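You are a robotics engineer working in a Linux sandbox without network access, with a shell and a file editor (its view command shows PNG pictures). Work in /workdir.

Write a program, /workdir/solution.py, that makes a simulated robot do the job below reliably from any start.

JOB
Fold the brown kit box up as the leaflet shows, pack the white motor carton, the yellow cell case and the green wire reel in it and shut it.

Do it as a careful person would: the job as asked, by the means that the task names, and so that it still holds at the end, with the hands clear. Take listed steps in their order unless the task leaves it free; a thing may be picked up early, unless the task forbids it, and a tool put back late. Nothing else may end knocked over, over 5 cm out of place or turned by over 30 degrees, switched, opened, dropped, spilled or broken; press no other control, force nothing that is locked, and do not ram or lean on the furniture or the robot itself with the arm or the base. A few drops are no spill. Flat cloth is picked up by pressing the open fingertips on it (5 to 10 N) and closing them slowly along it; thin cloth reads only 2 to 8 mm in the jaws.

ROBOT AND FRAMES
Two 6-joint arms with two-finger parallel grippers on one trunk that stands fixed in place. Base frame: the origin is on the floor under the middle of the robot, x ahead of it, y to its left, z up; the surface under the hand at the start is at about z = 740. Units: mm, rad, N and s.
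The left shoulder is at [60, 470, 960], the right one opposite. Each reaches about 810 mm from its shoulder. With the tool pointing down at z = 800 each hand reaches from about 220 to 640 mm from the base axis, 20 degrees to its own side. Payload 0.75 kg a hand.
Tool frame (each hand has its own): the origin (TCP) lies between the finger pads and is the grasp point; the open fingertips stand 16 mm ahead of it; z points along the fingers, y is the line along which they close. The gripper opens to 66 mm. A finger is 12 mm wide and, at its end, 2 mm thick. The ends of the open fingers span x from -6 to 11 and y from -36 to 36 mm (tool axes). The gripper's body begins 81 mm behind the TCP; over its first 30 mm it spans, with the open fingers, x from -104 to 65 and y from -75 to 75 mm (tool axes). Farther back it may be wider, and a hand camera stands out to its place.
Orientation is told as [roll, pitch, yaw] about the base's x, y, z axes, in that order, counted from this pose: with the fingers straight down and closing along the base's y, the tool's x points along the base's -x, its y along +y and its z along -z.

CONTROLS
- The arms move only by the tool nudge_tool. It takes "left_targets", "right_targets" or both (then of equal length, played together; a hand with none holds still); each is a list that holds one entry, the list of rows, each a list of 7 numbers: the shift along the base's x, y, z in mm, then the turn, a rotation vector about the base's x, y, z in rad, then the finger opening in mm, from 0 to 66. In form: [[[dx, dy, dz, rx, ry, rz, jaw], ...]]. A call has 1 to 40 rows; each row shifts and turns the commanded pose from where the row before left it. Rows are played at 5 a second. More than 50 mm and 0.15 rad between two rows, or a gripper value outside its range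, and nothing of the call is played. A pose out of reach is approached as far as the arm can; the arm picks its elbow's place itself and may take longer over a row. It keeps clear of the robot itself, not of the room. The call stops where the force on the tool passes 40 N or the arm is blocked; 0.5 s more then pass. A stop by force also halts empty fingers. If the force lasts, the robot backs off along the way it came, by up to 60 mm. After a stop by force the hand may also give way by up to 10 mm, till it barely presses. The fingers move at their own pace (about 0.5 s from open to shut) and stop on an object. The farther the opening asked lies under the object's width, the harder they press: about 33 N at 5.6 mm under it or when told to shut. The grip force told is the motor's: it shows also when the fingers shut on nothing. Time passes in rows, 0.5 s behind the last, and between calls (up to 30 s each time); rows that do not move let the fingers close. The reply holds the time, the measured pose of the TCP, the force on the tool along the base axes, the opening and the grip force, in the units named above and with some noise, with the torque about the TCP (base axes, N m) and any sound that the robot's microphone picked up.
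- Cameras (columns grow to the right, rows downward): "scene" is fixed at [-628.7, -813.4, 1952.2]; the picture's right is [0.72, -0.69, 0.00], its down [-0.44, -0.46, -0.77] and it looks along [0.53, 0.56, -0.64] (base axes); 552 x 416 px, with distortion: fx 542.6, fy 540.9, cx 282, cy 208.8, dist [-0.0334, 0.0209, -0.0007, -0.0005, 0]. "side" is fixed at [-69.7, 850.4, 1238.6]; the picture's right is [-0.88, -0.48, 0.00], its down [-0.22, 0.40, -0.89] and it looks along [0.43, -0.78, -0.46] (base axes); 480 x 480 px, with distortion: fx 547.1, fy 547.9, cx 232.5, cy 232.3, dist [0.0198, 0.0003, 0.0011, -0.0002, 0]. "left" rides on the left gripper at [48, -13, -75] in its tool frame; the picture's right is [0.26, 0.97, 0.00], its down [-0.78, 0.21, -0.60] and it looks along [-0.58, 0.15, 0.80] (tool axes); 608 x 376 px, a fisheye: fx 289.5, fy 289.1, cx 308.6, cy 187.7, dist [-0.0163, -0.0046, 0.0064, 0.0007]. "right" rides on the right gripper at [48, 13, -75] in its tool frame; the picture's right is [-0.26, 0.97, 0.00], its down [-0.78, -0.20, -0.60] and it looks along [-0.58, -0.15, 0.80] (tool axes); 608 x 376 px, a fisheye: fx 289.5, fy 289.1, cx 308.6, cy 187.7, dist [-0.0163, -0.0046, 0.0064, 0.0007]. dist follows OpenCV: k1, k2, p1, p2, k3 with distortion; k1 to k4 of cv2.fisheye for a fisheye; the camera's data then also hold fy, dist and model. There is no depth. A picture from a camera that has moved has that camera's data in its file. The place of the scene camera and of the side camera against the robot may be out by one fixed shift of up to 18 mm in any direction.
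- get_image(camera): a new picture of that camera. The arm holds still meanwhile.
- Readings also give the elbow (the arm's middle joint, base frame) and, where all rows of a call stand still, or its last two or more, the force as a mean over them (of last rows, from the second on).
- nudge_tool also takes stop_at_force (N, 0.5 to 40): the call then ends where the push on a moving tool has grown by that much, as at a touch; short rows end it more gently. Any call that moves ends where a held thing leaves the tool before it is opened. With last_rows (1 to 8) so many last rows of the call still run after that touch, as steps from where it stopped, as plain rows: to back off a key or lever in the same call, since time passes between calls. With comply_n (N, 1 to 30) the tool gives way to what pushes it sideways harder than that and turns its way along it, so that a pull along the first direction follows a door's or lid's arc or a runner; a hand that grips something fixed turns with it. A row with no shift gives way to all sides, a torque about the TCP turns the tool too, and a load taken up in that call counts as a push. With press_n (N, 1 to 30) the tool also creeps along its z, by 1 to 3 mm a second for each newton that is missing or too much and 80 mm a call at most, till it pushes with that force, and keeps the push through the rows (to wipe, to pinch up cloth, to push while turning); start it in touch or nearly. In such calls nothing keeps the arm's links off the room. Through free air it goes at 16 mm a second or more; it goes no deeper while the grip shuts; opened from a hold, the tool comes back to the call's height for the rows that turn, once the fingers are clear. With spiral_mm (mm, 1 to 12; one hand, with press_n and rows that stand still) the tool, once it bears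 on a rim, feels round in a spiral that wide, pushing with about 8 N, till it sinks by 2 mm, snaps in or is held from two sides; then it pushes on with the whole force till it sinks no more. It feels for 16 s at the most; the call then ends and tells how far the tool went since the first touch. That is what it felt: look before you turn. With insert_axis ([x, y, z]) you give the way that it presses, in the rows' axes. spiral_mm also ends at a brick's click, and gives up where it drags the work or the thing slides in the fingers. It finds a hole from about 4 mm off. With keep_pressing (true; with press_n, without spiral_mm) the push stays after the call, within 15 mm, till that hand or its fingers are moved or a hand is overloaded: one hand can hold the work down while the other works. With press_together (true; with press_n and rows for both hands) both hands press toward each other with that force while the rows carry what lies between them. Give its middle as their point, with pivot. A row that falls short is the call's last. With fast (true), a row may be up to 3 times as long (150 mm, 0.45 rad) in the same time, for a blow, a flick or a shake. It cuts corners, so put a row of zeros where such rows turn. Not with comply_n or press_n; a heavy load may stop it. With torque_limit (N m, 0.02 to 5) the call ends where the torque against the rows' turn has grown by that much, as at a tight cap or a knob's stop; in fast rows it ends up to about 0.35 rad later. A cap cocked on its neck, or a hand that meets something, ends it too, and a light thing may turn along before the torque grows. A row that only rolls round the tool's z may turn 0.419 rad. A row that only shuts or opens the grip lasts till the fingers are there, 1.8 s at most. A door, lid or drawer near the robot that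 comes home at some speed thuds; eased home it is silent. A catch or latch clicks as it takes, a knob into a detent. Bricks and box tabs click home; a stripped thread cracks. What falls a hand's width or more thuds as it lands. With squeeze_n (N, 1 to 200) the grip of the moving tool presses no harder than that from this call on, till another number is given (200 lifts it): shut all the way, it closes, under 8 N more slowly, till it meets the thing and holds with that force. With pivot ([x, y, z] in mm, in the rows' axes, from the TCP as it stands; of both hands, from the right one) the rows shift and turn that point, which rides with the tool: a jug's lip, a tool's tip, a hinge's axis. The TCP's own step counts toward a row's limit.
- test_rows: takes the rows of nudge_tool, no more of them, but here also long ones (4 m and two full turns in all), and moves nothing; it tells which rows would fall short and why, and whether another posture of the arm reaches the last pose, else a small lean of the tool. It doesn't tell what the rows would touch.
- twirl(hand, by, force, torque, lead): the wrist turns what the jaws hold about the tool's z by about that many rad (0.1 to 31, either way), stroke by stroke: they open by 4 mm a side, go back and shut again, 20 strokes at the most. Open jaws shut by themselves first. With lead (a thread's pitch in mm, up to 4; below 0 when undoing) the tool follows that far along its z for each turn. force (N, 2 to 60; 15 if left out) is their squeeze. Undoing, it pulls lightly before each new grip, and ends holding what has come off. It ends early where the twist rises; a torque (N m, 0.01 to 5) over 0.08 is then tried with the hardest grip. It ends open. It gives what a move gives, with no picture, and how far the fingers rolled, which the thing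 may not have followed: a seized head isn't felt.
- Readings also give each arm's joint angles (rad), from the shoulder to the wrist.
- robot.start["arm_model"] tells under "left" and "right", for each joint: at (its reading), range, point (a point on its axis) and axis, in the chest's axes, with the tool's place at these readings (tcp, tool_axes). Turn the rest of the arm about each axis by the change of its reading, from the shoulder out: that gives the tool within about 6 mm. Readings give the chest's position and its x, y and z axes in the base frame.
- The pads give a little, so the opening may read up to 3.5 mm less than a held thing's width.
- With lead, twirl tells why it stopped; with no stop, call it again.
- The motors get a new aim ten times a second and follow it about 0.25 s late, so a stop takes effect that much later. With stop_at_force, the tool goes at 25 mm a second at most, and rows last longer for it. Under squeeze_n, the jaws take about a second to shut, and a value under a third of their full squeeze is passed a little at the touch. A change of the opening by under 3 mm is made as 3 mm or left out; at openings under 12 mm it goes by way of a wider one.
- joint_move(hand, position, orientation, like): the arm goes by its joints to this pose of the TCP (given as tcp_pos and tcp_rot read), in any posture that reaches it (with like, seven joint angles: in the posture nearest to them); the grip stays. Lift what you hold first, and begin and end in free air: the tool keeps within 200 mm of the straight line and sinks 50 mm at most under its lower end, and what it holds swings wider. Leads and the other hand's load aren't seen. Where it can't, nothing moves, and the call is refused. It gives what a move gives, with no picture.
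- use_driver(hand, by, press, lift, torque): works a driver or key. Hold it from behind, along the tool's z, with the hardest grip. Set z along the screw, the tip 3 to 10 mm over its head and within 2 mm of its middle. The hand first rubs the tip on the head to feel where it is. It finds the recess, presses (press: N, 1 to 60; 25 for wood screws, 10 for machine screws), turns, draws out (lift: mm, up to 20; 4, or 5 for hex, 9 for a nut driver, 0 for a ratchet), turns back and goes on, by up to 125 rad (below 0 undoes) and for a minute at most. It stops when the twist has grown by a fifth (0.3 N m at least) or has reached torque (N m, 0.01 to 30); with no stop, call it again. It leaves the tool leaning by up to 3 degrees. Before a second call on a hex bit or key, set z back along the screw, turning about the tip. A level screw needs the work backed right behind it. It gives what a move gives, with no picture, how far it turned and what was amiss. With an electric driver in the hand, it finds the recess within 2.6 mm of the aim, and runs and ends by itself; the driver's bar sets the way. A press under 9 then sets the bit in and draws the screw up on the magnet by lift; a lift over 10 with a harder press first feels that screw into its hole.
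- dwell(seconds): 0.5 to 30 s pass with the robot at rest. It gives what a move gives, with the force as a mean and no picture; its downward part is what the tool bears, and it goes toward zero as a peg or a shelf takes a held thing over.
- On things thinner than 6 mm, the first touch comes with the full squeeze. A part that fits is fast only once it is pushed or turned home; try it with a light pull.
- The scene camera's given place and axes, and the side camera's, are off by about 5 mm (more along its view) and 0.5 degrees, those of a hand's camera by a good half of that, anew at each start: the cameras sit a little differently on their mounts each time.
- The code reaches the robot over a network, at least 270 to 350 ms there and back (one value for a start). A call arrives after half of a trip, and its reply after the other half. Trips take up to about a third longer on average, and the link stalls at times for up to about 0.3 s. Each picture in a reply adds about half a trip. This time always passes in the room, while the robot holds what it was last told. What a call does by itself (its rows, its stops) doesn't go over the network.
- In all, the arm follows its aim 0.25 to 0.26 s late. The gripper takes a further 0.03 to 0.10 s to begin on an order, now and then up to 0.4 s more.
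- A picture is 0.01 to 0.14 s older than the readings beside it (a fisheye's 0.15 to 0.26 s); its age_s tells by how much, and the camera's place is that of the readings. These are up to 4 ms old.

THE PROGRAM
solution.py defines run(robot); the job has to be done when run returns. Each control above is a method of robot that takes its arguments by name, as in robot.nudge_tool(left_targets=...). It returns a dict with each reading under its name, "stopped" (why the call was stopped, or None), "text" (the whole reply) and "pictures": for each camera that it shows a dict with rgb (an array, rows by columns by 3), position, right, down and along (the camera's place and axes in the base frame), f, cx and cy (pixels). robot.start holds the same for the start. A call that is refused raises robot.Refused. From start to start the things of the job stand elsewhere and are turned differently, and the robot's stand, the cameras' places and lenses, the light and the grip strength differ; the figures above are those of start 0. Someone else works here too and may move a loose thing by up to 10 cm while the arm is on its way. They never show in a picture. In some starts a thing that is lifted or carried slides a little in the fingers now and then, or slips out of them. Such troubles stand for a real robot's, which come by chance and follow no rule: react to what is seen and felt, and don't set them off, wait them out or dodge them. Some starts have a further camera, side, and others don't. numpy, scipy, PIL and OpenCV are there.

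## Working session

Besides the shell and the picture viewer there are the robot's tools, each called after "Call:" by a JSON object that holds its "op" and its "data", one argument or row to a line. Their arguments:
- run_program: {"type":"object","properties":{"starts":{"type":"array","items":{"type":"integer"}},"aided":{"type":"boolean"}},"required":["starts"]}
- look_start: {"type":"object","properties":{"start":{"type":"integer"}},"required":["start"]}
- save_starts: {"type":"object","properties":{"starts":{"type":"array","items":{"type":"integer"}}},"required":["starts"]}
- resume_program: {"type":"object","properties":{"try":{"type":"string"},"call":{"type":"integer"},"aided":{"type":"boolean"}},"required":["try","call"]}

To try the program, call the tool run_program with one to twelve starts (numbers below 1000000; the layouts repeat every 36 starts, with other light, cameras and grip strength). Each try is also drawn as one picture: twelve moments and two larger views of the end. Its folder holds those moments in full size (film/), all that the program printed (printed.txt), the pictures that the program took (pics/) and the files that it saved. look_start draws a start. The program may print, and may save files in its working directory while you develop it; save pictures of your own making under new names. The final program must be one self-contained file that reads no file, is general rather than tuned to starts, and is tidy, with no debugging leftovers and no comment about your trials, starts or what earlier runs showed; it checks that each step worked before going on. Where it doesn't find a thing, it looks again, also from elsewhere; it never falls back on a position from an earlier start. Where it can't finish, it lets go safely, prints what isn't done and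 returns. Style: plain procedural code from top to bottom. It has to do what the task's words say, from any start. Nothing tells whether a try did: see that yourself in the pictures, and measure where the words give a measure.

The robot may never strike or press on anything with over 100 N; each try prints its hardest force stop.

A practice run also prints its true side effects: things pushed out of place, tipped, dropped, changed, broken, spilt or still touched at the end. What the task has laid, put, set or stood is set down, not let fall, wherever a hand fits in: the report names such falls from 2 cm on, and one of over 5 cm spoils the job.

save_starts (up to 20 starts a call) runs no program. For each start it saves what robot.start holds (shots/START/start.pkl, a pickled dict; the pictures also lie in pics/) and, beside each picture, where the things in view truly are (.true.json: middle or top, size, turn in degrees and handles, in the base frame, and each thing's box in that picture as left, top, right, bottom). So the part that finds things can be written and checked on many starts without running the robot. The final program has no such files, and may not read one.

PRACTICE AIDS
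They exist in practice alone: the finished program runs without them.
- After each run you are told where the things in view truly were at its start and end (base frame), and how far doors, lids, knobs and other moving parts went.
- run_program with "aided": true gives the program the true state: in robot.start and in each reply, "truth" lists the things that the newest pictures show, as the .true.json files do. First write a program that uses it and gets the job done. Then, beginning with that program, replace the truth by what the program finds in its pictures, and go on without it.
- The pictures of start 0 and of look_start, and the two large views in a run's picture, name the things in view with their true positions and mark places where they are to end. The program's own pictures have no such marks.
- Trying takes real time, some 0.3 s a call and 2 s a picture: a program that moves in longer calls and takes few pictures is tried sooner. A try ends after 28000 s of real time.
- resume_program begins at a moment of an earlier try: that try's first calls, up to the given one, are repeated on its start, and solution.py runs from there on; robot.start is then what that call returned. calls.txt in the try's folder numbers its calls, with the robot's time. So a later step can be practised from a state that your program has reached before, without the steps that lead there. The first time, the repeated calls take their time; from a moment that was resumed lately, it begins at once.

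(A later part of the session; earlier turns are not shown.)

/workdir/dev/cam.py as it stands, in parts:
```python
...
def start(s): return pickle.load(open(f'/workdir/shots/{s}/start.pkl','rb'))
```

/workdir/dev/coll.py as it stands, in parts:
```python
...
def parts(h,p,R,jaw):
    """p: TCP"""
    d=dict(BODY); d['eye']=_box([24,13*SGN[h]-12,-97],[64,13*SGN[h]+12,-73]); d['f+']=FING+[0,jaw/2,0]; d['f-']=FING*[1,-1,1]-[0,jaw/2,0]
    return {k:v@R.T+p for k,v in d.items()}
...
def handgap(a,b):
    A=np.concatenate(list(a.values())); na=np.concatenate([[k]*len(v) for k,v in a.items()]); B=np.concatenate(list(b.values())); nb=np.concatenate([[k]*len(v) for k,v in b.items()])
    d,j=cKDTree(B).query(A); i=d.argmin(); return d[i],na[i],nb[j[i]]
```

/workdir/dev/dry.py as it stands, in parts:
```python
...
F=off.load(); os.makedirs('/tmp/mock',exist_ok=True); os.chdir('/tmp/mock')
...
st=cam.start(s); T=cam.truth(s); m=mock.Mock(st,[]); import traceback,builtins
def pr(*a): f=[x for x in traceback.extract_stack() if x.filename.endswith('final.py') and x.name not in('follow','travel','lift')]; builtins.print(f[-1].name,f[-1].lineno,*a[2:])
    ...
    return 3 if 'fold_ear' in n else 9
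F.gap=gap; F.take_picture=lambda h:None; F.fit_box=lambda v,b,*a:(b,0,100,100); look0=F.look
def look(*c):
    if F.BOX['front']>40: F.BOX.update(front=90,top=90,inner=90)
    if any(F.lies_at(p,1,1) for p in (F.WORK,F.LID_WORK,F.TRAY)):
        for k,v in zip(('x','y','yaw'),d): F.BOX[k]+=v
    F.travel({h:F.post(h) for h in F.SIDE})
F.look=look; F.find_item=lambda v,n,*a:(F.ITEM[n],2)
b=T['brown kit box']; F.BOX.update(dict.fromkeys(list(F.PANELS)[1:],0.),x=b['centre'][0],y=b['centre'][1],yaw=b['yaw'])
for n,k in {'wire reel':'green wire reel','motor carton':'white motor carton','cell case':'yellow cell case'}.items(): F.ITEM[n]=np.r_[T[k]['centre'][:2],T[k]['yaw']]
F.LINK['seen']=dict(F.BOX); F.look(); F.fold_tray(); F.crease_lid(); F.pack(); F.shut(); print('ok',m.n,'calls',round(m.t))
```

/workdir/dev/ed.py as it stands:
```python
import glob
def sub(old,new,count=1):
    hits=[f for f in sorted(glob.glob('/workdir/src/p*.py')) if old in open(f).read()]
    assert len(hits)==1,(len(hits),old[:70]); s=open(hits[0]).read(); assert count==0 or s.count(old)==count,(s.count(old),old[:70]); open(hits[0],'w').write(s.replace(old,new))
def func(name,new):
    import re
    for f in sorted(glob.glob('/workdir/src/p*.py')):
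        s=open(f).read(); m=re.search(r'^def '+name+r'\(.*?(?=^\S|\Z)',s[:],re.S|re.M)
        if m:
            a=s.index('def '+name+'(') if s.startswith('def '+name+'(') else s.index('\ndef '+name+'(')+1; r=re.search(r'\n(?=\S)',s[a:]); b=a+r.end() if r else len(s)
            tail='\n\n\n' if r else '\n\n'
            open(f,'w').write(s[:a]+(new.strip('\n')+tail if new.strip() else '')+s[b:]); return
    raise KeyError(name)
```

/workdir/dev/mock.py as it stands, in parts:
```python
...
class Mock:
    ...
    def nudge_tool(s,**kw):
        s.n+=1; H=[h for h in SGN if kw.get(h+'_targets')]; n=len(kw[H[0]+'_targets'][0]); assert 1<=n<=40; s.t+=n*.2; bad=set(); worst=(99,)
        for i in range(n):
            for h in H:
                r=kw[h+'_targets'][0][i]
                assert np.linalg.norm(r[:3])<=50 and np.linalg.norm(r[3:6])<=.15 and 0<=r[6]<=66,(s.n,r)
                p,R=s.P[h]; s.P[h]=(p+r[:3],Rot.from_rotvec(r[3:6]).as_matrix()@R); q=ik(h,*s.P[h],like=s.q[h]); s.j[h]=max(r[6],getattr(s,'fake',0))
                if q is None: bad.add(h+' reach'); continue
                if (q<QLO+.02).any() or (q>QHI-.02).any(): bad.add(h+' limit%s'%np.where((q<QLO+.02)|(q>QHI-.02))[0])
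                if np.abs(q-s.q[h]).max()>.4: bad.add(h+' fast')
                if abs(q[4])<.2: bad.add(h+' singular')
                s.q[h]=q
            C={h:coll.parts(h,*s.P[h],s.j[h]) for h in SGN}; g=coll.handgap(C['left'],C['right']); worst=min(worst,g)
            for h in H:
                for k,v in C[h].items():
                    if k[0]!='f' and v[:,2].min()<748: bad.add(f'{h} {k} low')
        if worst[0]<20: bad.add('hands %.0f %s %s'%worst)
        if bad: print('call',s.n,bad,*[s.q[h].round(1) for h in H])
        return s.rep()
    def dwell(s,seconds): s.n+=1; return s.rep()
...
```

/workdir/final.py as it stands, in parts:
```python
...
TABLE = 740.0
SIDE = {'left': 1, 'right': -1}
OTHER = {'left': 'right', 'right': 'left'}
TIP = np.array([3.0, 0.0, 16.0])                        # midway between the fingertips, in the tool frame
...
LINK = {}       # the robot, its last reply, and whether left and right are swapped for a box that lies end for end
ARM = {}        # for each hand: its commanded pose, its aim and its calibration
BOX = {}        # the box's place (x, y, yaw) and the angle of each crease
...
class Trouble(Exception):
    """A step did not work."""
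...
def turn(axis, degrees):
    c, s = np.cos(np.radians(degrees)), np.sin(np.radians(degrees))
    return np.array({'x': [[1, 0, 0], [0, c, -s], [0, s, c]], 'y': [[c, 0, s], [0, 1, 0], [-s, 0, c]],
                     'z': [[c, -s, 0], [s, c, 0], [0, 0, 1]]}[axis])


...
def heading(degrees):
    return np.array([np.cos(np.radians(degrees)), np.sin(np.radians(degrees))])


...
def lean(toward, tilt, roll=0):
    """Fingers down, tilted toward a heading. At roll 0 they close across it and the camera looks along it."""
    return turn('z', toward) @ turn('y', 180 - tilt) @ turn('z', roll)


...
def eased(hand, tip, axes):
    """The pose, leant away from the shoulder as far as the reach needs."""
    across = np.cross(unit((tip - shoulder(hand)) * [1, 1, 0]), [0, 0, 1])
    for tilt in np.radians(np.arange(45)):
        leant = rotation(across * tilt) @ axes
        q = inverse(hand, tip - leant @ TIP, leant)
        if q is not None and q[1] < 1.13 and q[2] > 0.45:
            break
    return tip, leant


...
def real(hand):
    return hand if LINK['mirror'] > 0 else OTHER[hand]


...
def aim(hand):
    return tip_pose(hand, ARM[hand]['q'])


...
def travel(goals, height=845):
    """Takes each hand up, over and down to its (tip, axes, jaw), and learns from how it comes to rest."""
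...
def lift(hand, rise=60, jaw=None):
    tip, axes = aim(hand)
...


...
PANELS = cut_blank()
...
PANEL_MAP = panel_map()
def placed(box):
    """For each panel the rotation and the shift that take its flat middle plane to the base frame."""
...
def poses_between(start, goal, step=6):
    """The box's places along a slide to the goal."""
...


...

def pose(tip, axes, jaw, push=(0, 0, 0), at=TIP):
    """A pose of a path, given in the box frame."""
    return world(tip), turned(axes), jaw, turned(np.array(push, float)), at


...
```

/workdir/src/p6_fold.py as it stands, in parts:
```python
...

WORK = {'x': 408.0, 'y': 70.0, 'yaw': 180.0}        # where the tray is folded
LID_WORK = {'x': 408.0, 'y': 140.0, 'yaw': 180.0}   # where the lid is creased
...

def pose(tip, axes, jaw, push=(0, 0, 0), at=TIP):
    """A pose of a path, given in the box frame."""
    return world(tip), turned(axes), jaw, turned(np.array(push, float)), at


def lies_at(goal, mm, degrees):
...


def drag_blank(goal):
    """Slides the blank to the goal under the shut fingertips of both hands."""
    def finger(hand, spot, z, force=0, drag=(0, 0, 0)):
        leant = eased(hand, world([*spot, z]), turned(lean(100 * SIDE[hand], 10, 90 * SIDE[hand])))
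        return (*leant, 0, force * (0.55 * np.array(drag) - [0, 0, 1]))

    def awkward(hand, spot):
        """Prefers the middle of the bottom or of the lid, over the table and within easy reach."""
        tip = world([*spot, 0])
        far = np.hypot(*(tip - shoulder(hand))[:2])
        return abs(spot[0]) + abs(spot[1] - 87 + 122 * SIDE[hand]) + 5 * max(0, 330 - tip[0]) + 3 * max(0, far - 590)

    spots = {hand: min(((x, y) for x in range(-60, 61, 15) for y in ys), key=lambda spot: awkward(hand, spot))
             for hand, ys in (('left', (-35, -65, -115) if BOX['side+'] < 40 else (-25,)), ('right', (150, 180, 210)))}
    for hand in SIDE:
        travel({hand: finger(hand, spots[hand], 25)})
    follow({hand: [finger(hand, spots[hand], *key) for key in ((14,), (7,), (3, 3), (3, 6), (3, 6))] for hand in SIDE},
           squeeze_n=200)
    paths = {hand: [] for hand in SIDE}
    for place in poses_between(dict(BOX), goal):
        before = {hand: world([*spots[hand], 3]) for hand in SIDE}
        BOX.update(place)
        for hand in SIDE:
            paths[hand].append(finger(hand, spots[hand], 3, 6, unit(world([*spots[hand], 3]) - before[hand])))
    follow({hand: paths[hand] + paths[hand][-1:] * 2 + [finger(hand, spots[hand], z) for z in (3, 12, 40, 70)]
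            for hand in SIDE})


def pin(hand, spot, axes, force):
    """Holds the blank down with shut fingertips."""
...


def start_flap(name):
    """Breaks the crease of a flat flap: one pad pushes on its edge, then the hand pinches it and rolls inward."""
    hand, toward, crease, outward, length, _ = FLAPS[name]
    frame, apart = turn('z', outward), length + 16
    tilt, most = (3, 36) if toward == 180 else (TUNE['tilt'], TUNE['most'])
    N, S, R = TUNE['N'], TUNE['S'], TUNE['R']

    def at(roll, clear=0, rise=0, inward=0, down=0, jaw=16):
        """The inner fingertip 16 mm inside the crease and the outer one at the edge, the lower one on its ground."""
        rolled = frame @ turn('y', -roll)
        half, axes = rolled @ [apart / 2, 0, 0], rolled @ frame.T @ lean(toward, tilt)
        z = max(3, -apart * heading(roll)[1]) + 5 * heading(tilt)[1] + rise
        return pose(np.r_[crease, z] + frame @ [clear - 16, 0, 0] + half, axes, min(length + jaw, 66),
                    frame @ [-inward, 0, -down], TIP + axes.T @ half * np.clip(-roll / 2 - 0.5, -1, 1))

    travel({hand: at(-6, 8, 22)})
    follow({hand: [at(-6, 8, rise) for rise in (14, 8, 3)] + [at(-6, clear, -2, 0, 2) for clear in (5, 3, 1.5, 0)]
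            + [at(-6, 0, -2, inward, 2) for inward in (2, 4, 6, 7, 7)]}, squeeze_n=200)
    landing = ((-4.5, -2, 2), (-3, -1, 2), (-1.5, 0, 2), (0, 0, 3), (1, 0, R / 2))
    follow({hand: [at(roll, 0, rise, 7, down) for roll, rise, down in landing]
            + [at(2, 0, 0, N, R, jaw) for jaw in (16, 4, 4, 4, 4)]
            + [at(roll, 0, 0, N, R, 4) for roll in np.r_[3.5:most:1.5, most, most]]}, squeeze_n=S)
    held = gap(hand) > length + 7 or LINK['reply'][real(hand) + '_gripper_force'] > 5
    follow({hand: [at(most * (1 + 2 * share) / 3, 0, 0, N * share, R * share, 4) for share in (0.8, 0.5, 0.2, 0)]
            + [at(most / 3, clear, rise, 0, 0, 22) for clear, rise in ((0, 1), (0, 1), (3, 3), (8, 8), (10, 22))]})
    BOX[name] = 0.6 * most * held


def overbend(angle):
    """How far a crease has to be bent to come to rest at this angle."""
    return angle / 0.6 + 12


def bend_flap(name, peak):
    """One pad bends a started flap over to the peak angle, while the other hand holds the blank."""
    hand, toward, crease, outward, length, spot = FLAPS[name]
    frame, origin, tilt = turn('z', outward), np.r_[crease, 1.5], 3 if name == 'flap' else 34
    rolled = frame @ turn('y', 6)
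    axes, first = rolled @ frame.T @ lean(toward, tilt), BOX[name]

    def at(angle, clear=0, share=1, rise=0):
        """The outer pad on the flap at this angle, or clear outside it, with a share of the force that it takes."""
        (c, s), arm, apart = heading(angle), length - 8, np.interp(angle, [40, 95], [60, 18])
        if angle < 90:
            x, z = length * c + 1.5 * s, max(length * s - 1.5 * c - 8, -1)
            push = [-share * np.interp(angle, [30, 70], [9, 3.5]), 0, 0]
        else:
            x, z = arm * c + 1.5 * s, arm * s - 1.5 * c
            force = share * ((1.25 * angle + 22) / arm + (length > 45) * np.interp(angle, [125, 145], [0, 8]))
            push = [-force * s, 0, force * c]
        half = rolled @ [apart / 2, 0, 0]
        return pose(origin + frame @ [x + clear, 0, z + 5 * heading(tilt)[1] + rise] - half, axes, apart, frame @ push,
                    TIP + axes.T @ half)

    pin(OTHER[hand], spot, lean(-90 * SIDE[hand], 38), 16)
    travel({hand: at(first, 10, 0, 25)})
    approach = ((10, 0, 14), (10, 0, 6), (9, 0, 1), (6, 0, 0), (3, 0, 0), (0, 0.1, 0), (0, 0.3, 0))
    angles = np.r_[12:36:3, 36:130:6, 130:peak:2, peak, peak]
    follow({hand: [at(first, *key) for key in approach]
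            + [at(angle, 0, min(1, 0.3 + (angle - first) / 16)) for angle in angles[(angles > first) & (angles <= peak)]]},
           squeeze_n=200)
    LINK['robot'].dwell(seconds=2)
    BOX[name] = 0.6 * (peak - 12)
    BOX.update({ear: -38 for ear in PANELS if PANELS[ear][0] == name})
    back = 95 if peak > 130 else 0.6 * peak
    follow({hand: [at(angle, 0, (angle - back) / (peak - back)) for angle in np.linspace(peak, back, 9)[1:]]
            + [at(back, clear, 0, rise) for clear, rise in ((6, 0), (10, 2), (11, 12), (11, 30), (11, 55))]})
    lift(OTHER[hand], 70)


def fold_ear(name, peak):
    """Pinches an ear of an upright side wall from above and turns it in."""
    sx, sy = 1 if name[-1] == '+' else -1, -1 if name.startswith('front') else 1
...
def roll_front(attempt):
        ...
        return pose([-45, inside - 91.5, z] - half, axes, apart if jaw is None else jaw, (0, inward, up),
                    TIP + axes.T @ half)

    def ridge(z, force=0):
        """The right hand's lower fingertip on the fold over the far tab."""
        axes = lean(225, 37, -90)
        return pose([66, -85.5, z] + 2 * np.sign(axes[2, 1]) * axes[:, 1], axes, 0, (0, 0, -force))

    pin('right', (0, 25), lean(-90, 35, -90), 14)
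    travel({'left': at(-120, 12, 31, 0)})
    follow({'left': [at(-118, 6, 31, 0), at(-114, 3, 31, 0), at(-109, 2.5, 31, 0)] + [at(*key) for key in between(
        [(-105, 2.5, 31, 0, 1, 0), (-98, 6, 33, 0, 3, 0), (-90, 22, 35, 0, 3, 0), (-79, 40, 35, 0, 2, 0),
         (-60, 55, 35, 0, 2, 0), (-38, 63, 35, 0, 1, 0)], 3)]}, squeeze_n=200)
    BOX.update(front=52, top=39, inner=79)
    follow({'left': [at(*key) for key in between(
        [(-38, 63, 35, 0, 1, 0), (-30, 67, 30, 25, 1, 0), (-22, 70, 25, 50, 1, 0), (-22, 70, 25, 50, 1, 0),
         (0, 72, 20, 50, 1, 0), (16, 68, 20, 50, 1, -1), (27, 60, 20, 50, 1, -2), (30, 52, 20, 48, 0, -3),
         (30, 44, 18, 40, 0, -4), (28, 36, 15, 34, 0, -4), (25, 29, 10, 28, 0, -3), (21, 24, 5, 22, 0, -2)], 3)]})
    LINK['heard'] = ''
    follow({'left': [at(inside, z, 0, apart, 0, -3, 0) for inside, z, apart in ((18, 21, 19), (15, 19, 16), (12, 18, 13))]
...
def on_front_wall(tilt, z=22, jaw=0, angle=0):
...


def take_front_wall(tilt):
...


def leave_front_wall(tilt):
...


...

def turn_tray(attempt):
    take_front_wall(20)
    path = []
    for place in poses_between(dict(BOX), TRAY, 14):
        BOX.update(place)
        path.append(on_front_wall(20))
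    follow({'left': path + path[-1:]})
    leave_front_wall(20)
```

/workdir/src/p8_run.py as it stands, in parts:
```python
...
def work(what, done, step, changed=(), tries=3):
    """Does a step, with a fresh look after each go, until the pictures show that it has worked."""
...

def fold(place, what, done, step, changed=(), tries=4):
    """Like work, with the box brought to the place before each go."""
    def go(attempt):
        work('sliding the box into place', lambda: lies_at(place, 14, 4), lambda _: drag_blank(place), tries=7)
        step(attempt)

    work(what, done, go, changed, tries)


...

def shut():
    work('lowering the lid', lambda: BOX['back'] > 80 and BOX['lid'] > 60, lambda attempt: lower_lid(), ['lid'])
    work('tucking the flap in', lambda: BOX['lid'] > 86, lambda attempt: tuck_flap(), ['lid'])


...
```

```bash
cd /workdir/dev; cat > e.py <<'E'
from ed import *
s=open('/workdir/src/p6_fold.py').read()
a=s.index("WORK = {"); b=s.index("def pose(")
s=s[:a]+'''WORK = {'x': 405.0, 'y': 65.0, 'yaw': 180.0}        # where the tray is folded and the lid is raised
LID_WORK = {'x': 400.0, 'y': 150.0, 'yaw': 180.0}   # where the lid's flaps are folded
TRAY = {'x': 450.0, 'y': 15.0, 'yaw': 90.0}         # where the tray is packed and shut, its lid toward the robot

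# For each flap: the hand that bends it and its lean, a point of its crease, its outward heading, its length, and
# where the other hand holds the blank down.
FLAPS = {'side+': ('right', (-90, 22), (86.5, 24), 0, 49, (-56, -16)),
         'side-': ('left', (90, 22), (-86.5, -24), 180, 49, (56, 16)),
         'inner': ('left', (180, 3), (0, -147.4), -90, 45.6, (0, 10)),
         'wing+': ('right', (-90, 14), (82, 255), 0, 40.5, (-45, 220)),
         'wing-': ('right', (-90, 14), (-82, 255), 180, 40.5, (50, 220)),
         'flap': ('right', (180, 3), (0, 313.5), 90, 40.2, (0, 175))}


'''+s[b:]
open('/workdir/src/p6_fold.py','w').write(s)
sub("def drag_blank(goal):\n    \"\"\"Slides the blank to the goal under","def drag_blank():\n    \"\"\"Slides the blank to the work place under")
sub("poses_between(dict(BOX), goal):","poses_between(dict(BOX), WORK):")
func('start_flap','''
def start_flap(name):
    """Breaks the crease of a flat flap: one pad pushes on its edge, then the hand pinches it and rolls inward."""
    hand, leaning, crease, outward, length, _ = FLAPS[name]
    frame, apart, most = turn('z', outward), length + 16, 36 if name == 'inner' else 25

    def at(roll, clear=0, rise=0, inward=0, down=0, jaw=16):
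        """The inner fingertip 16 mm inside the crease and the outer one at the edge, the lower one on its ground."""
        rolled = frame @ turn('y', -roll)
        half, axes = rolled @ [apart / 2, 0, 0], rolled @ frame.T @ lean(*leaning)
        z = max(3, -apart * heading(roll)[1]) + 5 * heading(leaning[1])[1] + rise
        return pose(np.r_[crease, z] + frame @ [clear - 16, 0, 0] + half, axes, min(length + jaw, 66),
                    frame @ [-inward, 0, -down], TIP + axes.T @ half * np.clip(-roll / 2 - 0.5, -1, 1))

    travel({hand: at(-6, 9, 25)})
    follow({hand: [at(-6, 9, rise) for rise in (14, 8, 3)] + [at(-6, clear, -2, 0, 2) for clear in (6, 4, 2, 0)]
            + [at(-6, 0, -2, inward, 2) for inward in (2, 4, 6, 7, 7)]}, squeeze_n=200)
    landing = ((-4.5, -2, 2), (-3, -1, 2), (-1.5, 0, 2), (0, 0, 3), (1, 0, 7))
    follow({hand: [at(roll, 0, rise, 7, down) for roll, rise, down in landing]
            + [at(2, 0, 0, 9, 13, jaw) for jaw in (16, 4, 4, 4, 4)]
            + [at(roll, 0, 0, 9, 13, 4) for roll in np.r_[3.5:most:1.5, most, most]]}, squeeze_n=13)
    if LINK['reply'][real(hand) + '_gripper_force'] < 4:
        raise Trouble(f'the {name} panel slipped from the fingers')
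    BOX[name] = 13
    follow({hand: [at(most * (1 + 2 * share) / 3, 0, 0, 9 * share, 13 * share, 4) for share in (0.8, 0.5, 0.2, 0)]
            + [at(most / 3, clear, rise, 0, 0, 22) for clear, rise in ((0, 1), (0, 1), (3, 3), (8, 8), (10, 22))]})
''')
func('bend_flap','''
def bend_flap(name, peak):
    """One pad bends a flap over to the peak angle, while the other hand holds the blank."""
    hand, leaning, crease, outward, length, spot = FLAPS[name]
    frame, origin = turn('z', outward), np.r_[crease, 1.5]
    rolled = frame @ turn('y', 6)
    axes = rolled @ frame.T @ lean(*leaning)

    def at(angle, clear=0, share=1, rise=0):
        """The outer pad on the flap at this angle, or clear outside it, with a share of the force that it takes."""
        (c, s), arm, apart = heading(angle), length - 8, np.interp(angle, [40, 95], [60, 18])
        if angle < 90:
            x, z = length * c + 1.5 * s, max(length * s - 1.5 * c - 8, -1)
            push = [-share * np.interp(angle, [30, 70], [9, 3.5]), 0, 0]
        else:
            x, z = arm * c + 1.5 * s, arm * s - 1.5 * c
            force = share * ((1.25 * angle + 22) / arm + (length > 45) * np.interp(angle, [125, 145], [0, 8]))
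            push = [-force * s, 0, force * c]
        half = rolled @ [apart / 2, 0, 0]
        return pose(origin + frame @ [x + clear, 0, z + 5 * heading(leaning[1])[1] + rise] - half, axes, apart,
                    frame @ push, TIP + axes.T @ half)

    pin(OTHER[hand], spot, lean(-90 * SIDE[hand], 38), 16)
    if BOX[name] < 8:
        start_flap(name)
    first, angles = BOX[name], np.r_[12:36:3, 36:130:6, 130:peak:2, peak, peak]
    travel({hand: at(first, 10, 0, 25)}, TABLE + (30 if first == 13 else 105))
    approach = ((10, 0, 14), (10, 0, 6), (9, 0, 1), (6, 0, 0), (3, 0, 0), (0, 0.1, 0), (0, 0.3, 0))
    follow({hand: [at(first, *key) for key in approach]
            + [at(angle, 0, min(1, 0.3 + (angle - first) / 16)) for angle in angles[(angles > first) & (angles <= peak)]]},
           squeeze_n=200)
    LINK['robot'].dwell(seconds=2)
    BOX[name] = 0.6 * (peak - 12)
    BOX.update({ear: -38 for ear in PANELS if PANELS[ear][0] == name})
    back = 95 if peak > 130 else 0.6 * peak
    follow({hand: [at(angle, 0, (angle - back) / (peak - back)) for angle in np.linspace(peak, back, 9)[1:]]
            + [at(back, clear, 0, rise) for clear, rise in ((6, 0), (10, 2), (11, 12), (11, 30), (11, 55))]})
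    lift(OTHER[hand], 70)
''')
sub("""    pin('right', (0, 25), lean(-90, 35, -90), 14)
    travel({'left': at(-120, 12, 31, 0)})""","""    pin('right', (0, 25), lean(-90, 35, -90), 14)
    if BOX['front'] + BOX['inner'] < 8:
        start_flap('inner')
    travel({'left': at(-120, 12, 31, 0)})""")
func('turn_tray','''
def slide_tray(goal):
    take_front_wall(20)
    path = []
    for place in poses_between(dict(BOX), goal, 14):
        BOX.update(place)
        path.append(on_front_wall(20))
    follow({'left': path + path[-1:]})
    leave_front_wall(20)
''')
s=open('/workdir/src/p8_run.py').read()
a=s.index("def fold(place"); b=s.index("def shut()")
s=s[:a]+'''def bring_to(place):
    work('sliding the box into place', lambda: lies_at(place, 14, 4),
         lambda _: slide_tray(place) if BOX['front'] > 80 else drag_blank(), tries=7)


def fold(place, what, done, step, changed, tries=4):
    """Like work, with the box brought to the place before each go."""
    work(what, done, lambda attempt: bring_to(place) or step(attempt), changed, tries)


def fold_flap(place, name, angle, least):
    fold(place, f'folding the {name} panel', lambda: BOX[name] > least,
         lambda _: bend_flap(name, overbend(angle + 3 * (BOX[name] > 0.8 * least))),
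         [name] + [ear for ear in PANELS if PANELS[ear][0] == name], 7)


def fold_tray():
    for name in ('side+', 'side-'):
        fold_flap(WORK, name, 89, 84)
    for name in ('front ear+', 'front ear-', 'back ear+', 'back ear-'):
        fold(WORK, f'folding the {name} panel', lambda: BOX[name] > 78, lambda attempt: fold_ear(name, 155 + 4 * attempt), [name])
    fold(WORK, 'rolling the front wall', lambda: BOX['front'] > 80 and BOX['top'] + BOX['inner'] > 165, roll_front, ['front'], 6)


def crease_lid():
    for name in ('wing+', 'wing-'):
        fold_flap(LID_WORK, name, 53, 44)
    fold_flap(LID_WORK, 'flap', 91, 84)
    fold(WORK, 'raising the lid', lambda: BOX['back'] > 28, raise_lid, ['back', 'lid'])
    bring_to(TRAY)


'''+s[b:]
open('/workdir/src/p8_run.py','w').write(s)
E
python e.py
python - <<'E'
s=open('dry.py').read()
s=s.replace("F.gap=gap;","""F.gap=gap
from scipy.spatial import cKDTree
CELLS=np.argwhere(F.PANEL_MAP[::4,::4]<255)*4; CP=F.PANEL_MAP[CELLS[:,0],CELLS[:,1]]; CX=np.c_[CELLS[:,::-1]-400.,np.zeros(len(CELLS))]; fol0=F.follow
def follow(paths,**k):
    n=max(len(p) for p in paths.values()); P={h:(paths[h]+paths[h][-1:]*n)[:n] if h in paths else [(*F.aim(h),F.ARM[h]['jaw'])]*n for h in F.SIDE}
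    A,O=F.placed(F.BOX); tree=cKDTree(np.einsum('nij,nj->ni',A[CP],CX)+O[CP]); w=(99,); b=(99,); low=(99,); q2=0
    for i in range(n):
        C={h:coll.parts(h,P[h][i][0]-P[h][i][1]@F.TIP,P[h][i][1],P[h][i][2]) for h in F.SIDE}; w=min(w,coll.handgap(C['left'],C['right']))
        for h in paths:
            for part,v in C[h].items():
                if part[0]!='f': dd,j=tree.query(v); b=min(b,(dd.min(),h,part,list(F.PANELS)[CP[j[dd.argmin()]]])); low=min(low,(v[:,2].min()-740,h,part))
    out=['aim hands %.0f %s %s'%w]*int(w[0]<20)+['box %.0f %s %s %s'%b]*int(b[0]<10)+['low %.0f %s %s'%low]*int(low[0]<12) if w[1:] or b[1:] else []
    if out: pr(0,0,out)
    return fol0(paths,**k)
F.follow=follow; st['left_gripper_force']=st['right_gripper_force']=10; m.start.update(st)
""").replace("\n F.take","\nF.take").replace("if w[1:] or b[1:] else []","").replace("out=['aim hands %.0f %s %s'%w]*int(w[0]<20)+['box %.0f %s %s %s'%b]*int(b[0]<10)+['low %.0f %s %s'%low]*int(low[0]<12)","out=[t%v for t,v,lim in (('aim hands %.0f %s %s',w,20),('box %.0f %s %s %s',b,10),('low %.0f %s %s',low,12)) if v[0]<lim]")
open('dry.py','w').write(s)
s=open('mock.py').read()
s=s.replace("if k[0]!='f' and v[:,2].min()<748","if 0").replace("if worst[0]<20","if worst[0]<6")
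open('mock.py','w').write(s)
E
(python dry.py > /tmp/d0 2>&1 & python dry.py 12 -12 3 > /tmp/d1 2>&1; wait; python dry.py -12 12 -3 > /tmp/d2 2>&1 &  python dry.py 12 12 0 > /tmp/d3 2>&1; wait); for i in 0 1 2 3; do echo "-- $i"; uniq /tmp/d$i | tail -25| cut -c1-170; done
```

```text
-- 0
start_flap 844 ['aim hands 18 rail d405']
start_flap 844 {'hands 6 d405 d405'} [ 0.9  1.1  1.   0.6  1.1 -0.9]
bend_flap 886 ['aim hands 19 d405 rail']
bend_flap 893 ['aim hands 19 d405 rail']
start_flap 844 ['aim hands 18 d405 rail']
bend_flap 886 ['aim hands 19 rail d405']
bend_flap 893 ['aim hands 19 rail d405']
fold_ear 909 {'right reach'} [ 0.7  0.9  0.7  0.   1.4 -1. ]
fold_ear 910 {'right reach'} [ 0.8  1.2  0.5  0.   1.4 -1. ]
fold_ear 913 {'right limit[1]'} [0.9 1.1 0.7 0.  1.  2. ]
start_flap 844 ['aim hands 2 rail d405']
start_flap 844 {'hands 2 d405 d405'} [ 0.7  0.8  1.6  0.5  1.1 -1.1]
start_flap 850 ['aim hands 4 rail d405']
start_flap 850 {'hands 5 d405 rail'} [ 0.9  0.5  1.8  0.4  0.7 -1. ]
start_flap 844 ['aim hands 2 rail d405']
start_flap 844 {'hands 1 rail d405'} [ 0.8  0.8  1.6 -0.2  0.4 -0.7]
start_flap 850 ['aim hands 4 rail d405']
start_flap 850 {'hands 2 rail d405'} [ 0.6  0.8  1.2  0.1  0.8 -1. ]
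start_flap 844 ['aim hands 13 d405 wrist']
bend_flap 886 ['aim hands 16 d405 rail']
bend_flap 893 ['aim hands 16 d405 rail']
raise_lid 1000 ['aim hands 20 rail f-']
slide_tray 1013 ['box 9 left wrist wing+']
ok 185 calls 498
-- 1
bend_flap 886 ['aim hands 19 d405 rail']
bend_flap 893 ['aim hands 19 d405 rail']
start_flap 844 ['aim hands 18 d405 rail']
bend_flap 886 ['aim hands 19 rail d405']
bend_flap 893 ['aim hands 19 rail d405']
fold_ear 909 {'right reach'} [ 0.7  0.9  0.7  0.   1.4 -1.1]
fold_ear 910 {'right limit[1]'} [ 0.7  1.2  0.4  0.   1.4 -1.1]
fold_ear 913 {'right limit[1]'} [0.8 1.1 0.7 0.  1.  1.9]
pin 823 {'left limit[1]'} [ 0.8  1.3  0.6  0.6  0.9 -1. ]
start_flap 844 ['aim hands 2 rail d405']
start_flap 844 {'hands 3 d405 d405'} [ 0.7  0.8  1.5  0.5  1.1 -1.1]
start_flap 850 ['aim hands 4 rail d405']
start_flap 850 {'hands 4 d405 rail'} [ 0.8  0.5  1.8  0.4  0.8 -1.1]
bend_flap 895 ['box 10 left eye back ear-']
start_flap 844 ['aim hands 2 rail d405']
start_flap 844 {'hands 3 rail d405'} [ 0.7  0.8  1.5 -0.1  0.4 -0.9]
start_flap 850 ['aim hands 4 rail d405']
start_flap 850 {'hands 3 rail d405'} [ 0.6  0.9  1.1  0.2  0.9 -1.1]
start_flap 844 ['aim hands 13 d405 wrist']
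bend_flap 886 ['aim hands 16 d405 rail']
bend_flap 886 {'hands 5 d405 rail'} [0.7 0.7 1.5 0.1 0.8 0.6]
bend_flap 893 ['aim hands 16 d405 rail']
raise_lid 1000 ['aim hands 20 rail f-']
slide_tray 1013 ['box 2 left eye wing+']
ok 185 calls 496
-- 2
start_flap 844 ['aim hands 18 rail d405']
start_flap 844 {'hands 4 d405 d405'} [ 0.9  1.1  1.   0.6  1.1 -0.8]
bend_flap 886 ['aim hands 19 d405 rail']
bend_flap 893 ['aim hands 19 d405 rail']
start_flap 844 ['aim hands 18 d405 rail']
bend_flap 886 ['aim hands 19 rail d405']
bend_flap 893 ['aim hands 19 rail d405']
fold_ear 909 {'right fast', 'right limit[1]', 'right reach'} [ 0.8  1.2  0.2  0.   1.6 -0.9]
fold_ear 910 {'right limit[1]'} [ 0.8  1.3  0.4  0.   1.5 -0.9]
roll_front 952 {'right limit[1]'} [ 1.3  1.2  0.7 -0.4  0.8 -0.8]
start_flap 844 ['aim hands 2 rail d405']
start_flap 844 {'hands 1 d405 d405'} [ 0.8  0.8  1.6  0.6  1.  -1. ]
start_flap 850 ['aim hands 4 rail d405']
start_flap 850 {'hands 5 rail d405'} [ 0.9  0.5  1.8  0.4  0.7 -0.9]
start_flap 844 ['aim hands 2 rail d405']
start_flap 844 {'hands 1 rail d405'} [ 0.8  0.7  1.6 -0.3  0.4 -0.5]
start_flap 850 ['aim hands 4 rail d405']
start_flap 850 {'hands 2 rail d405'} [ 0.7  0.7  1.3  0.1  0.8 -0.9]
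start_flap 844 ['aim hands 13 d405 wrist']
bend_flap 886 ['aim hands 16 d405 rail']
bend_flap 893 ['aim hands 16 d405 rail']
raise_lid 1000 ['aim hands 20 rail f-']
both 1171 {'right fast'} [ 0.8  0.3  1.9  0.6  0.5 -0.3] [0.9 0.3 1.8 0.4 0.4 0.1]
ok 185 calls 493
-- 3
start_flap 844 ['aim hands 18 rail d405']
start_flap 844 {'hands 4 d405 d405'} [ 0.9  1.1  0.9  0.6  1.2 -0.8]
bend_flap 886 ['aim hands 19 d405 rail']
bend_flap 893 ['aim hands 19 d405 rail']
start_flap 844 ['aim hands 18 d405 rail']
bend_flap 886 ['aim hands 19 rail d405']
bend_flap 893 ['aim hands 19 rail d405']
fold_ear 909 {'right reach'} [ 0.7  0.9  0.7  0.   1.4 -1. ]
fold_ear 910 {'right limit[1]'} [ 0.8  1.3  0.4  0.   1.4 -1. ]
fold_ear 913 {'right limit[1]'} [0.9 1.1 0.7 0.  0.9 2. ]
roll_front 952 {'right limit[1]'} [ 1.2  1.2  0.7 -0.3  0.8 -0.9]
start_flap 844 ['aim hands 2 rail d405']
start_flap 844 {'hands 1 d405 d405'} [ 0.7  0.8  1.5  0.5  1.1 -1.1]
start_flap 850 ['aim hands 4 rail d405']
start_flap 850 {'hands 4 d405 rail'} [ 0.9  0.6  1.7  0.4  0.8 -1. ]
start_flap 844 ['aim hands 2 rail d405']
start_flap 844 {'hands 2 rail d405'} [ 0.8  0.8  1.5 -0.2  0.5 -0.7]
start_flap 850 ['aim hands 4 rail d405']
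start_flap 850 {'hands 3 rail d405'} [ 0.7  0.9  1.1  0.1  0.9 -1. ]
start_flap 844 ['aim hands 13 d405 wrist']
bend_flap 886 ['aim hands 16 d405 rail']
bend_flap 893 ['aim hands 16 d405 rail']
raise_lid 1000 ['aim hands 20 rail f-']
ok 185 calls 497
```

```bash
cd /workdir/dev; cat > e.py <<'E'
from ed import *
sub("WORK = {'x': 405.0, 'y': 65.0,","WORK = {'x': 408.0, 'y': 60.0,")
sub("LID_WORK = {'x': 400.0, 'y': 150.0,","LID_WORK = {'x': 400.0, 'y': 150.0,")
sub("if q is not None and q[1] < 1.13 and q[2] > 0.45:","if q is not None and q[1] < 1.09 and q[2] > 0.62:")
sub("(-90, 22), (86.5, 24)","(-90, 24), (86.5, 24)"); sub("(90, 22), (-86.5, -24)","(90, 26), (-86.5, -24)")
sub("(-90, 14), (82, 255), 0, 40.5, (-45, 220))","(-90, 20), (82, 255), 0, 40.5, (-45, 210))")
sub("(-90, 14), (-82, 255), 180, 40.5, (50, 220))","(-90, 20), (-82, 255), 180, 40.5, (50, 210))")
sub("pin(OTHER[hand], spot, lean(-90 * SIDE[hand], 38), 16)","pin(OTHER[hand], spot, lean(-90 * SIDE[hand], 38, PR * SIDE[hand] * np.sign(spot[0])), 16)")
sub("def pose(tip","PR = float(__import__('os').environ.get('PR', 40))\ndef pose(tip")
E
python e.py
(PR=40 python dry.py > /tmp/d0 2>&1 & sleep 3; PR=-40 python dry.py > /tmp/d1 2>&1; wait); for i in 0 1; do echo "-- $i"; uniq /tmp/d$i | tail -25| cut -c1-170; done
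```

```text
-- 0
bend_flap 894 ['aim hands 6 d405 d405']
bend_flap 896 ['box 3 right eye back ear+']
pin 824 ['box 7 left eye back ear-']
start_flap 845 ['aim hands 1 d405 d405']
start_flap 845 {'hands 1 d405 d405'} [ 0.7  0.8  1.6  0.6  1.  -1.2]
start_flap 851 ['aim hands 1 d405 d405']
start_flap 851 {'hands 2 d405 d405'} [ 0.8  0.5  1.9  0.6  0.7 -1.2]
bend_flap 885 ['aim hands 8 d405 d405']
bend_flap 887 ['aim hands 11 d405 d405']
bend_flap 894 ['aim hands 13 d405 d405']
bend_flap 896 ['box 7 left eye back ear-']
start_flap 845 ['aim hands 0 d405 d405']
start_flap 845 {'hands 1 d405 d405'} [ 0.7  0.7  1.6  0.   0.3 -1. ]
start_flap 851 ['aim hands 1 d405 d405']
start_flap 851 {'hands 2 d405 d405'} [ 0.6  0.8  1.3  0.3  0.7 -1.2]
bend_flap 885 ['aim hands 13 d405 d405']
bend_flap 887 ['aim hands 15 d405 d405']
bend_flap 894 ['aim hands 17 d405 d405']
start_flap 845 ['aim hands 13 d405 wrist']
bend_flap 887 ['aim hands 16 d405 rail']
bend_flap 887 {'hands 5 d405 rail'} [0.8 0.7 1.6 0.1 0.7 0.7]
bend_flap 894 ['aim hands 16 d405 rail']
raise_lid 1001 ['aim hands 20 rail f-']
slide_tray 1014 ['box 9 left wrist wing+']
ok 185 calls 498
-- 1
start_flap 845 ['aim hands 6 rail d405']
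start_flap 845 {'hands 1 rail d405'} [ 0.7  0.8  1.6  0.6  1.  -1.2]
start_flap 851 ['aim hands 13 rail d405']
start_flap 845 ['aim hands 10 rail d405']
start_flap 845 {'hands 2 rail d405'} [ 0.7  0.7  1.6  0.   0.3 -1. ]
start_flap 851 ['aim hands 18 rail d405']
start_flap 845 ['aim hands 13 d405 wrist']
bend_flap 887 ['aim hands 16 d405 rail']
bend_flap 887 {'hands 5 d405 rail'} [0.8 0.7 1.6 0.1 0.7 0.7]
bend_flap 894 ['aim hands 16 d405 rail']
raise_lid 1001 ['aim hands 20 rail f-']
slide_tray 1014 ['box 9 left wrist wing+']
ok 185 calls 498
```

```bash
cd /workdir/dev; cat > e.py <<'E'
from ed import *
sub("(-90, 20), (82, 255), 0, 40.5, (-45, 210))","(-90, 24), (82, 260), 0, 40.5, (-50, 210))")
sub("(-90, 20), (-82, 255), 180, 40.5, (50, 210))","(-90, 24), (-82, 260), 180, 40.5, (52, 210))")
sub("(0, 313.5), 90, 40.2, (0, 175))","(-28, 313.5), 90, 40.2, (0, 172))")
sub("PR * SIDE[hand]","-40 * SIDE[hand]")
sub("PR = float(__import__('os').environ.get('PR', 40))\n","")
sub("36 if name == 'inner' else 25","36 if name == 'inner' else 24")
E
python e.py
(python dry.py > /tmp/d0 2>&1 & sleep 3; python dry.py 12 -12 3 > /tmp/d1 2>&1; wait); for i in 0 1; do echo "-- $i"; uniq /tmp/d$i | tail -25| cut -c1-170; done
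cat > ../solution.py <<'E'
import sys; sys.path.insert(0,'/workdir/dev')
import harness
def run(robot): harness.go(robot,'truth')
E
```

```text
-- 0
start_flap 844 ['aim hands 20 rail d405']
pin 823 ['box 10 left eye back ear+']
bend_flap 895 ['box 10 left eye back ear+']
start_flap 844 ['aim hands 19 d405 wrist']
bend_flap 886 ['aim hands 19 d405 rail']
bend_flap 893 ['aim hands 20 d405 rail']
raise_lid 1000 ['aim hands 20 rail f-']
slide_tray 1013 ['box 9 left wrist wing+']
ok 185 calls 497
-- 1
pin 823 {'left limit[1]'} [ 0.8  1.2  0.7  0.6  0.8 -0.4]
start_flap 844 ['aim hands 20 rail d405']
pin 823 ['box 10 left eye back ear+']
bend_flap 895 ['box 10 left eye back ear+']
start_flap 844 ['aim hands 19 d405 wrist']
bend_flap 886 ['aim hands 19 d405 rail']
bend_flap 893 ['aim hands 20 d405 rail']
raise_lid 1000 ['aim hands 20 rail f-']
slide_tray 1013 ['box 2 left eye wing+']
ok 185 calls 495
```

Call:
{"op": "run_program", "data": {
  "starts": [14,8],
  "aided": true
}}

```text
start 14: the program ran to its end; ended at 745 s after 242 calls; force stops 5, the hardest at 40 N; side effects: none; picture: runs/077_start14/film.png
truly, at the start (base frame, mm): brown kit box middle [398.0, -18.0, 741.0], turned 173.0 degrees; white motor carton middle [512.0, 276.0, 755.0], turned -154.0 degrees; brown kit box inside top [398.0, -20.0, 743.0], turned 173.0 degrees; yellow cell case middle [334.0, -409.0, 751.0], turned -22.0 degrees; green wire reel middle [361.0, 366.0, 754.0], turned 20.0 degrees; brown kit box back wall middle [385.0, -133.0, 741.0], turned to -0.0 degrees (shut 90.0, open 0.0); brown kit box right back ear middle [274.0, -120.0, 741.0], turned to 0.0 degrees (shut 90.0, open 0.0); brown kit box right front ear middle [301.0, 111.0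, 741.0], turned to -0.0 degrees (shut 90.0, open 0.0); brown kit box inner wall middle [418.0, 153.0, 741.0], turned to 0.0 degrees (shut 90.0, open 0.0); brown kit box wall top middle [415.0, 125.0, 741.0], turned to -0.0 degrees (shut 90.0, open 0.0); brown kit box front wall middle [411.0, 98.0, 741.0], turned to -0.0 degrees (shut 90.0, open 0.0); brown kit box lid middle [372.0, -244.0, 741.0], turned to 0.0 degrees (shut 90.0, open 0.0); brown kit box right lid wing middle [271.0, -235.0, 741.0], turned to 0.0 degrees (shut 90.0, open 0.0); brown kit box right side middle [288.0, -5.0, 741.0], turned to 0.0 degrees (shut 90.0, open 0.0); brown kit box left back ear middle [495.0, -146.0, 741.0], turned to 0.0 degrees (shut 90.0, open 0.0); brown kit box left lid wing middle [472.0, -259.0, 741.0], turned to 0.0 degrees (shut 90.0, open 0.0)
truly, at the end (base frame, mm): brown kit box middle [429.0, 49.0, 742.0], turned 174.0 degrees; white motor carton middle [518.0, 373.0, 755.0], turned -179.0 degrees; brown kit box inside top [429.0, 48.0, 743.0], turned 174.0 degrees; yellow cell case middle [310.0, -430.0, 751.0], turned 0.0 degrees; green wire reel middle [361.0, 366.0, 754.0], turned 20.0 degrees; brown kit box wall top middle [443.0, 176.0, 778.0], turned to 52.8 degrees (shut 90.0, open 0.0); brown kit box inner wall middle [441.0, 154.0, 790.0], turned to 63.3 degrees (shut 90.0, open 0.0); brown kit box lid flap middle [392.0, -282.0, 742.0], turned to 0.2 degrees (shut 90.0, open 0.0); brown kit box front wall middle [441.0, 159.0, 758.0], turned to 41.7 degrees (shut 90.0, open 0.0); brown kit box right front ear middle [382.0, 144.0, 766.0], turned to 87.8 degrees (shut 90.0, open 0.0); brown kit box lid middle [404.0, -177.0, 741.0], turned to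 0.0 degrees (shut 90.0, open 0.0); brown kit box left lid wing middle [504.0, -191.0, 742.0], turned to 0.2 degrees (shut 90.0, open 0.0); brown kit box left front ear middle [496.0, 132.0, 766.0], turned to 87.6 degrees (shut 90.0, open 0.0); brown kit box right lid wing middle [303.0, -169.0, 742.0], turned to 0.2 degrees (shut 90.0, open 0.0); brown kit box left back ear middle [478.0, -47.0, 766.0], turned to 86.3 degrees (shut 90.0, open 0.0); brown kit box back wall middle [416.0, -66.0, 742.0], turned to -0.0 degrees (shut 90.0, open 0.0)
truly, parts that move: brown kit box back wall turns from 90 (shut) to 0 (open) degrees: -0 at the start, -0.6 to 1.2 on the way, -0 at the end; brown kit box right back ear turns from 90 (shut) to 0 (open) degrees: 0 at the start, -76.9 to 155.1 on the way, 85.9 at the end; brown kit box right front ear turns from 90 (shut) to 0 (open) degrees: -0 at the start, -77 to 155 on the way, 87.8 at the end; brown kit box inner wall turns from 90 (shut) to 0 (open) degrees: 0 at the start, 0 to 139.2 on the way, 63.3 at the end; brown kit box wall top turns from 90 (shut) to 0 (open) degrees: -0 at the start, -0.1 to 98 on the way, 52.8 at the end; brown kit box front wall turns from 90 (shut) to 0 (open) degrees: -0 at the start, -5.3 to 90.7 on the way, 41.7 at the end; brown kit box lid turns from 90 (shut) to 0 (open) degrees: 0 at the start, -0.2 to 0.5 on the way, 0 at the end; brown kit box right lid wing turns from 90 (shut) to 0 (open) degrees: 0 at the start, 0 to 0.2 on the way, 0.2 at the end
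rolling the front wall: stopped in row 2 (left hand): the force on the tool passed its limit at 40 N (the readings are from after the stop); the commanded pose is now the measured one
rolling the front wall: stopped in row 28 (left hand): the force on the tool passed its limit at 40 N (the readings are from after the stop); the commanded pose is now the measured one
rolling the front wall: stopped in row 31 (left hand): the force on the tool passed its limit at 40 N (the readings are from after the stop); the commanded pose is now the measured one
rolling the front wall: stopped in row 32 (left hand): the force on the tool passed its limit at 40 N (the readings are from after the stop); the commanded pose is now the measured one
rolling the front wall: stopped in row 9 (left hand): the force on the tool passed its limit at 40 N (the readings are from after the stop); the commanded pose is now the measured one
Not done: rolling the front wall did not work.

start 8: the program ran to its end; ended at 1020 s after 317 calls; force stops 3, the hardest at 44 N; side effects: none; picture: runs/077_start8/film.png
truly, at the start (base frame, mm): brown kit box middle [441.0, 72.0, 741.0], turned 174.0 degrees; white motor carton middle [570.0, 294.0, 755.0], turned 59.0 degrees; brown kit box inside top [441.0, 70.0, 743.0], turned 174.0 degrees; yellow cell case middle [561.0, -455.0, 751.0], turned -21.0 degrees; green wire reel middle [534.0, 426.0, 754.0], turned -53.0 degrees; brown kit box right lid wing middle [317.0, -147.0, 741.0], turned to 0.0 degrees (shut 90.0, open 0.0); brown kit box right back ear middle [319.0, -32.0, 741.0], turned to 0.0 degrees (shut 90.0, open 0.0); brown kit box lid middle [418.0, -154.0, 741.0], turned to 0.0 degrees (shut 90.0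, open 0.0); brown kit box back wall middle [429.0, -44.0, 741.0], turned to -0.0 degrees (shut 90.0, open 0.0); brown kit box right front ear middle [343.0, 200.0, 741.0], turned to -0.0 degrees (shut 90.0, open 0.0); brown kit box front wall middle [453.0, 188.0, 741.0], turned to -0.0 degrees (shut 90.0, open 0.0); brown kit box wall top middle [456.0, 215.0, 741.0], turned to -0.0 degrees (shut 90.0, open 0.0); brown kit box lid flap middle [407.0, -260.0, 741.0], turned to 0.0 degrees (shut 90.0, open 0.0); brown kit box inner wall middle [459.0, 243.0, 741.0], turned to 0.0 degrees (shut 90.0, open 0.0); brown kit box right side middle [330.0, 83.0, 741.0], turned to 0.0 degrees (shut 90.0, open 0.0); brown kit box left lid wing middle [518.0, -168.0, 741.0], turned to 0.0 degrees (shut 90.0, open 0.0)
truly, at the end (base frame, mm): brown kit box middle [418.0, 52.0, 741.0], turned 179.0 degrees; white motor carton middle [602.0, 340.0, 755.0], turned -1.0 degrees; brown kit box inside top [418.0, 50.0, 743.0], turned 179.0 degrees; yellow cell case middle [561.0, -455.0, 751.0], turned -21.0 degrees; green wire reel middle [534.0, 426.0, 754.0], turned -53.0 degrees; brown kit box inner wall middle [419.0, 151.0, 798.0], turned to 49.1 degrees (shut 90.0, open 0.0); brown kit box wall top middle [419.0, 173.0, 783.0], turned to 52.1 degrees (shut 90.0, open 0.0); brown kit box lid flap middle [414.0, -282.0, 742.0], turned to 0.2 degrees (shut 90.0, open 0.0); brown kit box lid middle [415.0, -175.0, 742.0], turned to -0.1 degrees (shut 90.0, open 0.0); brown kit box front wall middle [419.0, 159.0, 761.0], turned to 51.8 degrees (shut 90.0, open 0.0); brown kit box right lid wing middle [314.0, -177.0, 742.0], turned to 0.6 degrees (shut 90.0, open 0.0); brown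 kit box right front ear middle [361.0, 142.0, 766.0], turned to 87.6 degrees (shut 90.0, open 0.0); brown kit box left lid wing middle [516.0, -179.0, 742.0], turned to 0.2 degrees (shut 90.0, open 0.0); brown kit box left front ear middle [475.0, 140.0, 766.0], turned to 88.7 degrees (shut 90.0, open 0.0); brown kit box back wall middle [416.0, -64.0, 742.0], turned to 0.1 degrees (shut 90.0, open 0.0); brown kit box right back ear middle [358.0, -38.0, 766.0], turned to 85.0 degrees (shut 90.0, open 0.0)
truly, parts that move: brown kit box right lid wing turns from 90 (shut) to 0 (open) degrees: 0 at the start, 0 to 0.6 on the way, 0.6 at the end; brown kit box right back ear turns from 90 (shut) to 0 (open) degrees: 0 at the start, -78.8 to 154.5 on the way, 85 at the end; brown kit box lid turns from 90 (shut) to 0 (open) degrees: 0 at the start, -0.3 to 1.2 on the way, -0.1 at the end; brown kit box back wall turns from 90 (shut) to 0 (open) degrees: -0 at the start, -1.6 to 1.3 on the way, 0.1 at the end; brown kit box right front ear turns from 90 (shut) to 0 (open) degrees: -0 at the start, -78.9 to 154.2 on the way, 87.6 at the end; brown kit box front wall turns from 90 (shut) to 0 (open) degrees: -0 at the start, -5.6 to 90.7 on the way, 51.8 at the end; brown kit box wall top turns from 90 (shut) to 0 (open) degrees: -0 at the start, -3.1 to 87.7 on the way, 52.1 at the end; brown kit box lid flap turns from 90 (shut) to 0 (open) degrees: 0 at the start, 0 to 0.2 on the way, 0.2 at the end
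folding the side+ panel: the side+ panel slipped from the fingers
folding the side- panel: the side- panel slipped from the fingers
folding the side- panel: the side- panel slipped from the fingers
folding the side- panel: the side- panel slipped from the fingers
folding the side- panel: the side- panel slipped from the fingers
folding the side- panel: the side- panel slipped from the fingers
folding the back ear+ panel: the back ear+ panel is not between the fingers
rolling the front wall: stopped in row 9 (left hand): the force on the tool passed its limit at 44 N (the readings are from after the stop); the commanded pose is now the measured one
rolling the front wall: stopped in row 27 (left hand): the force on the tool passed its limit at 40 N (the readings are from after the stop); the commanded pose is now the measured one
rolling the front wall: stopped in row 32 (left hand): the force on the tool passed its limit at 40 N (the readings are from after the stop); the commanded pose is now the measured one
Not done: rolling the front wall did not work.
```

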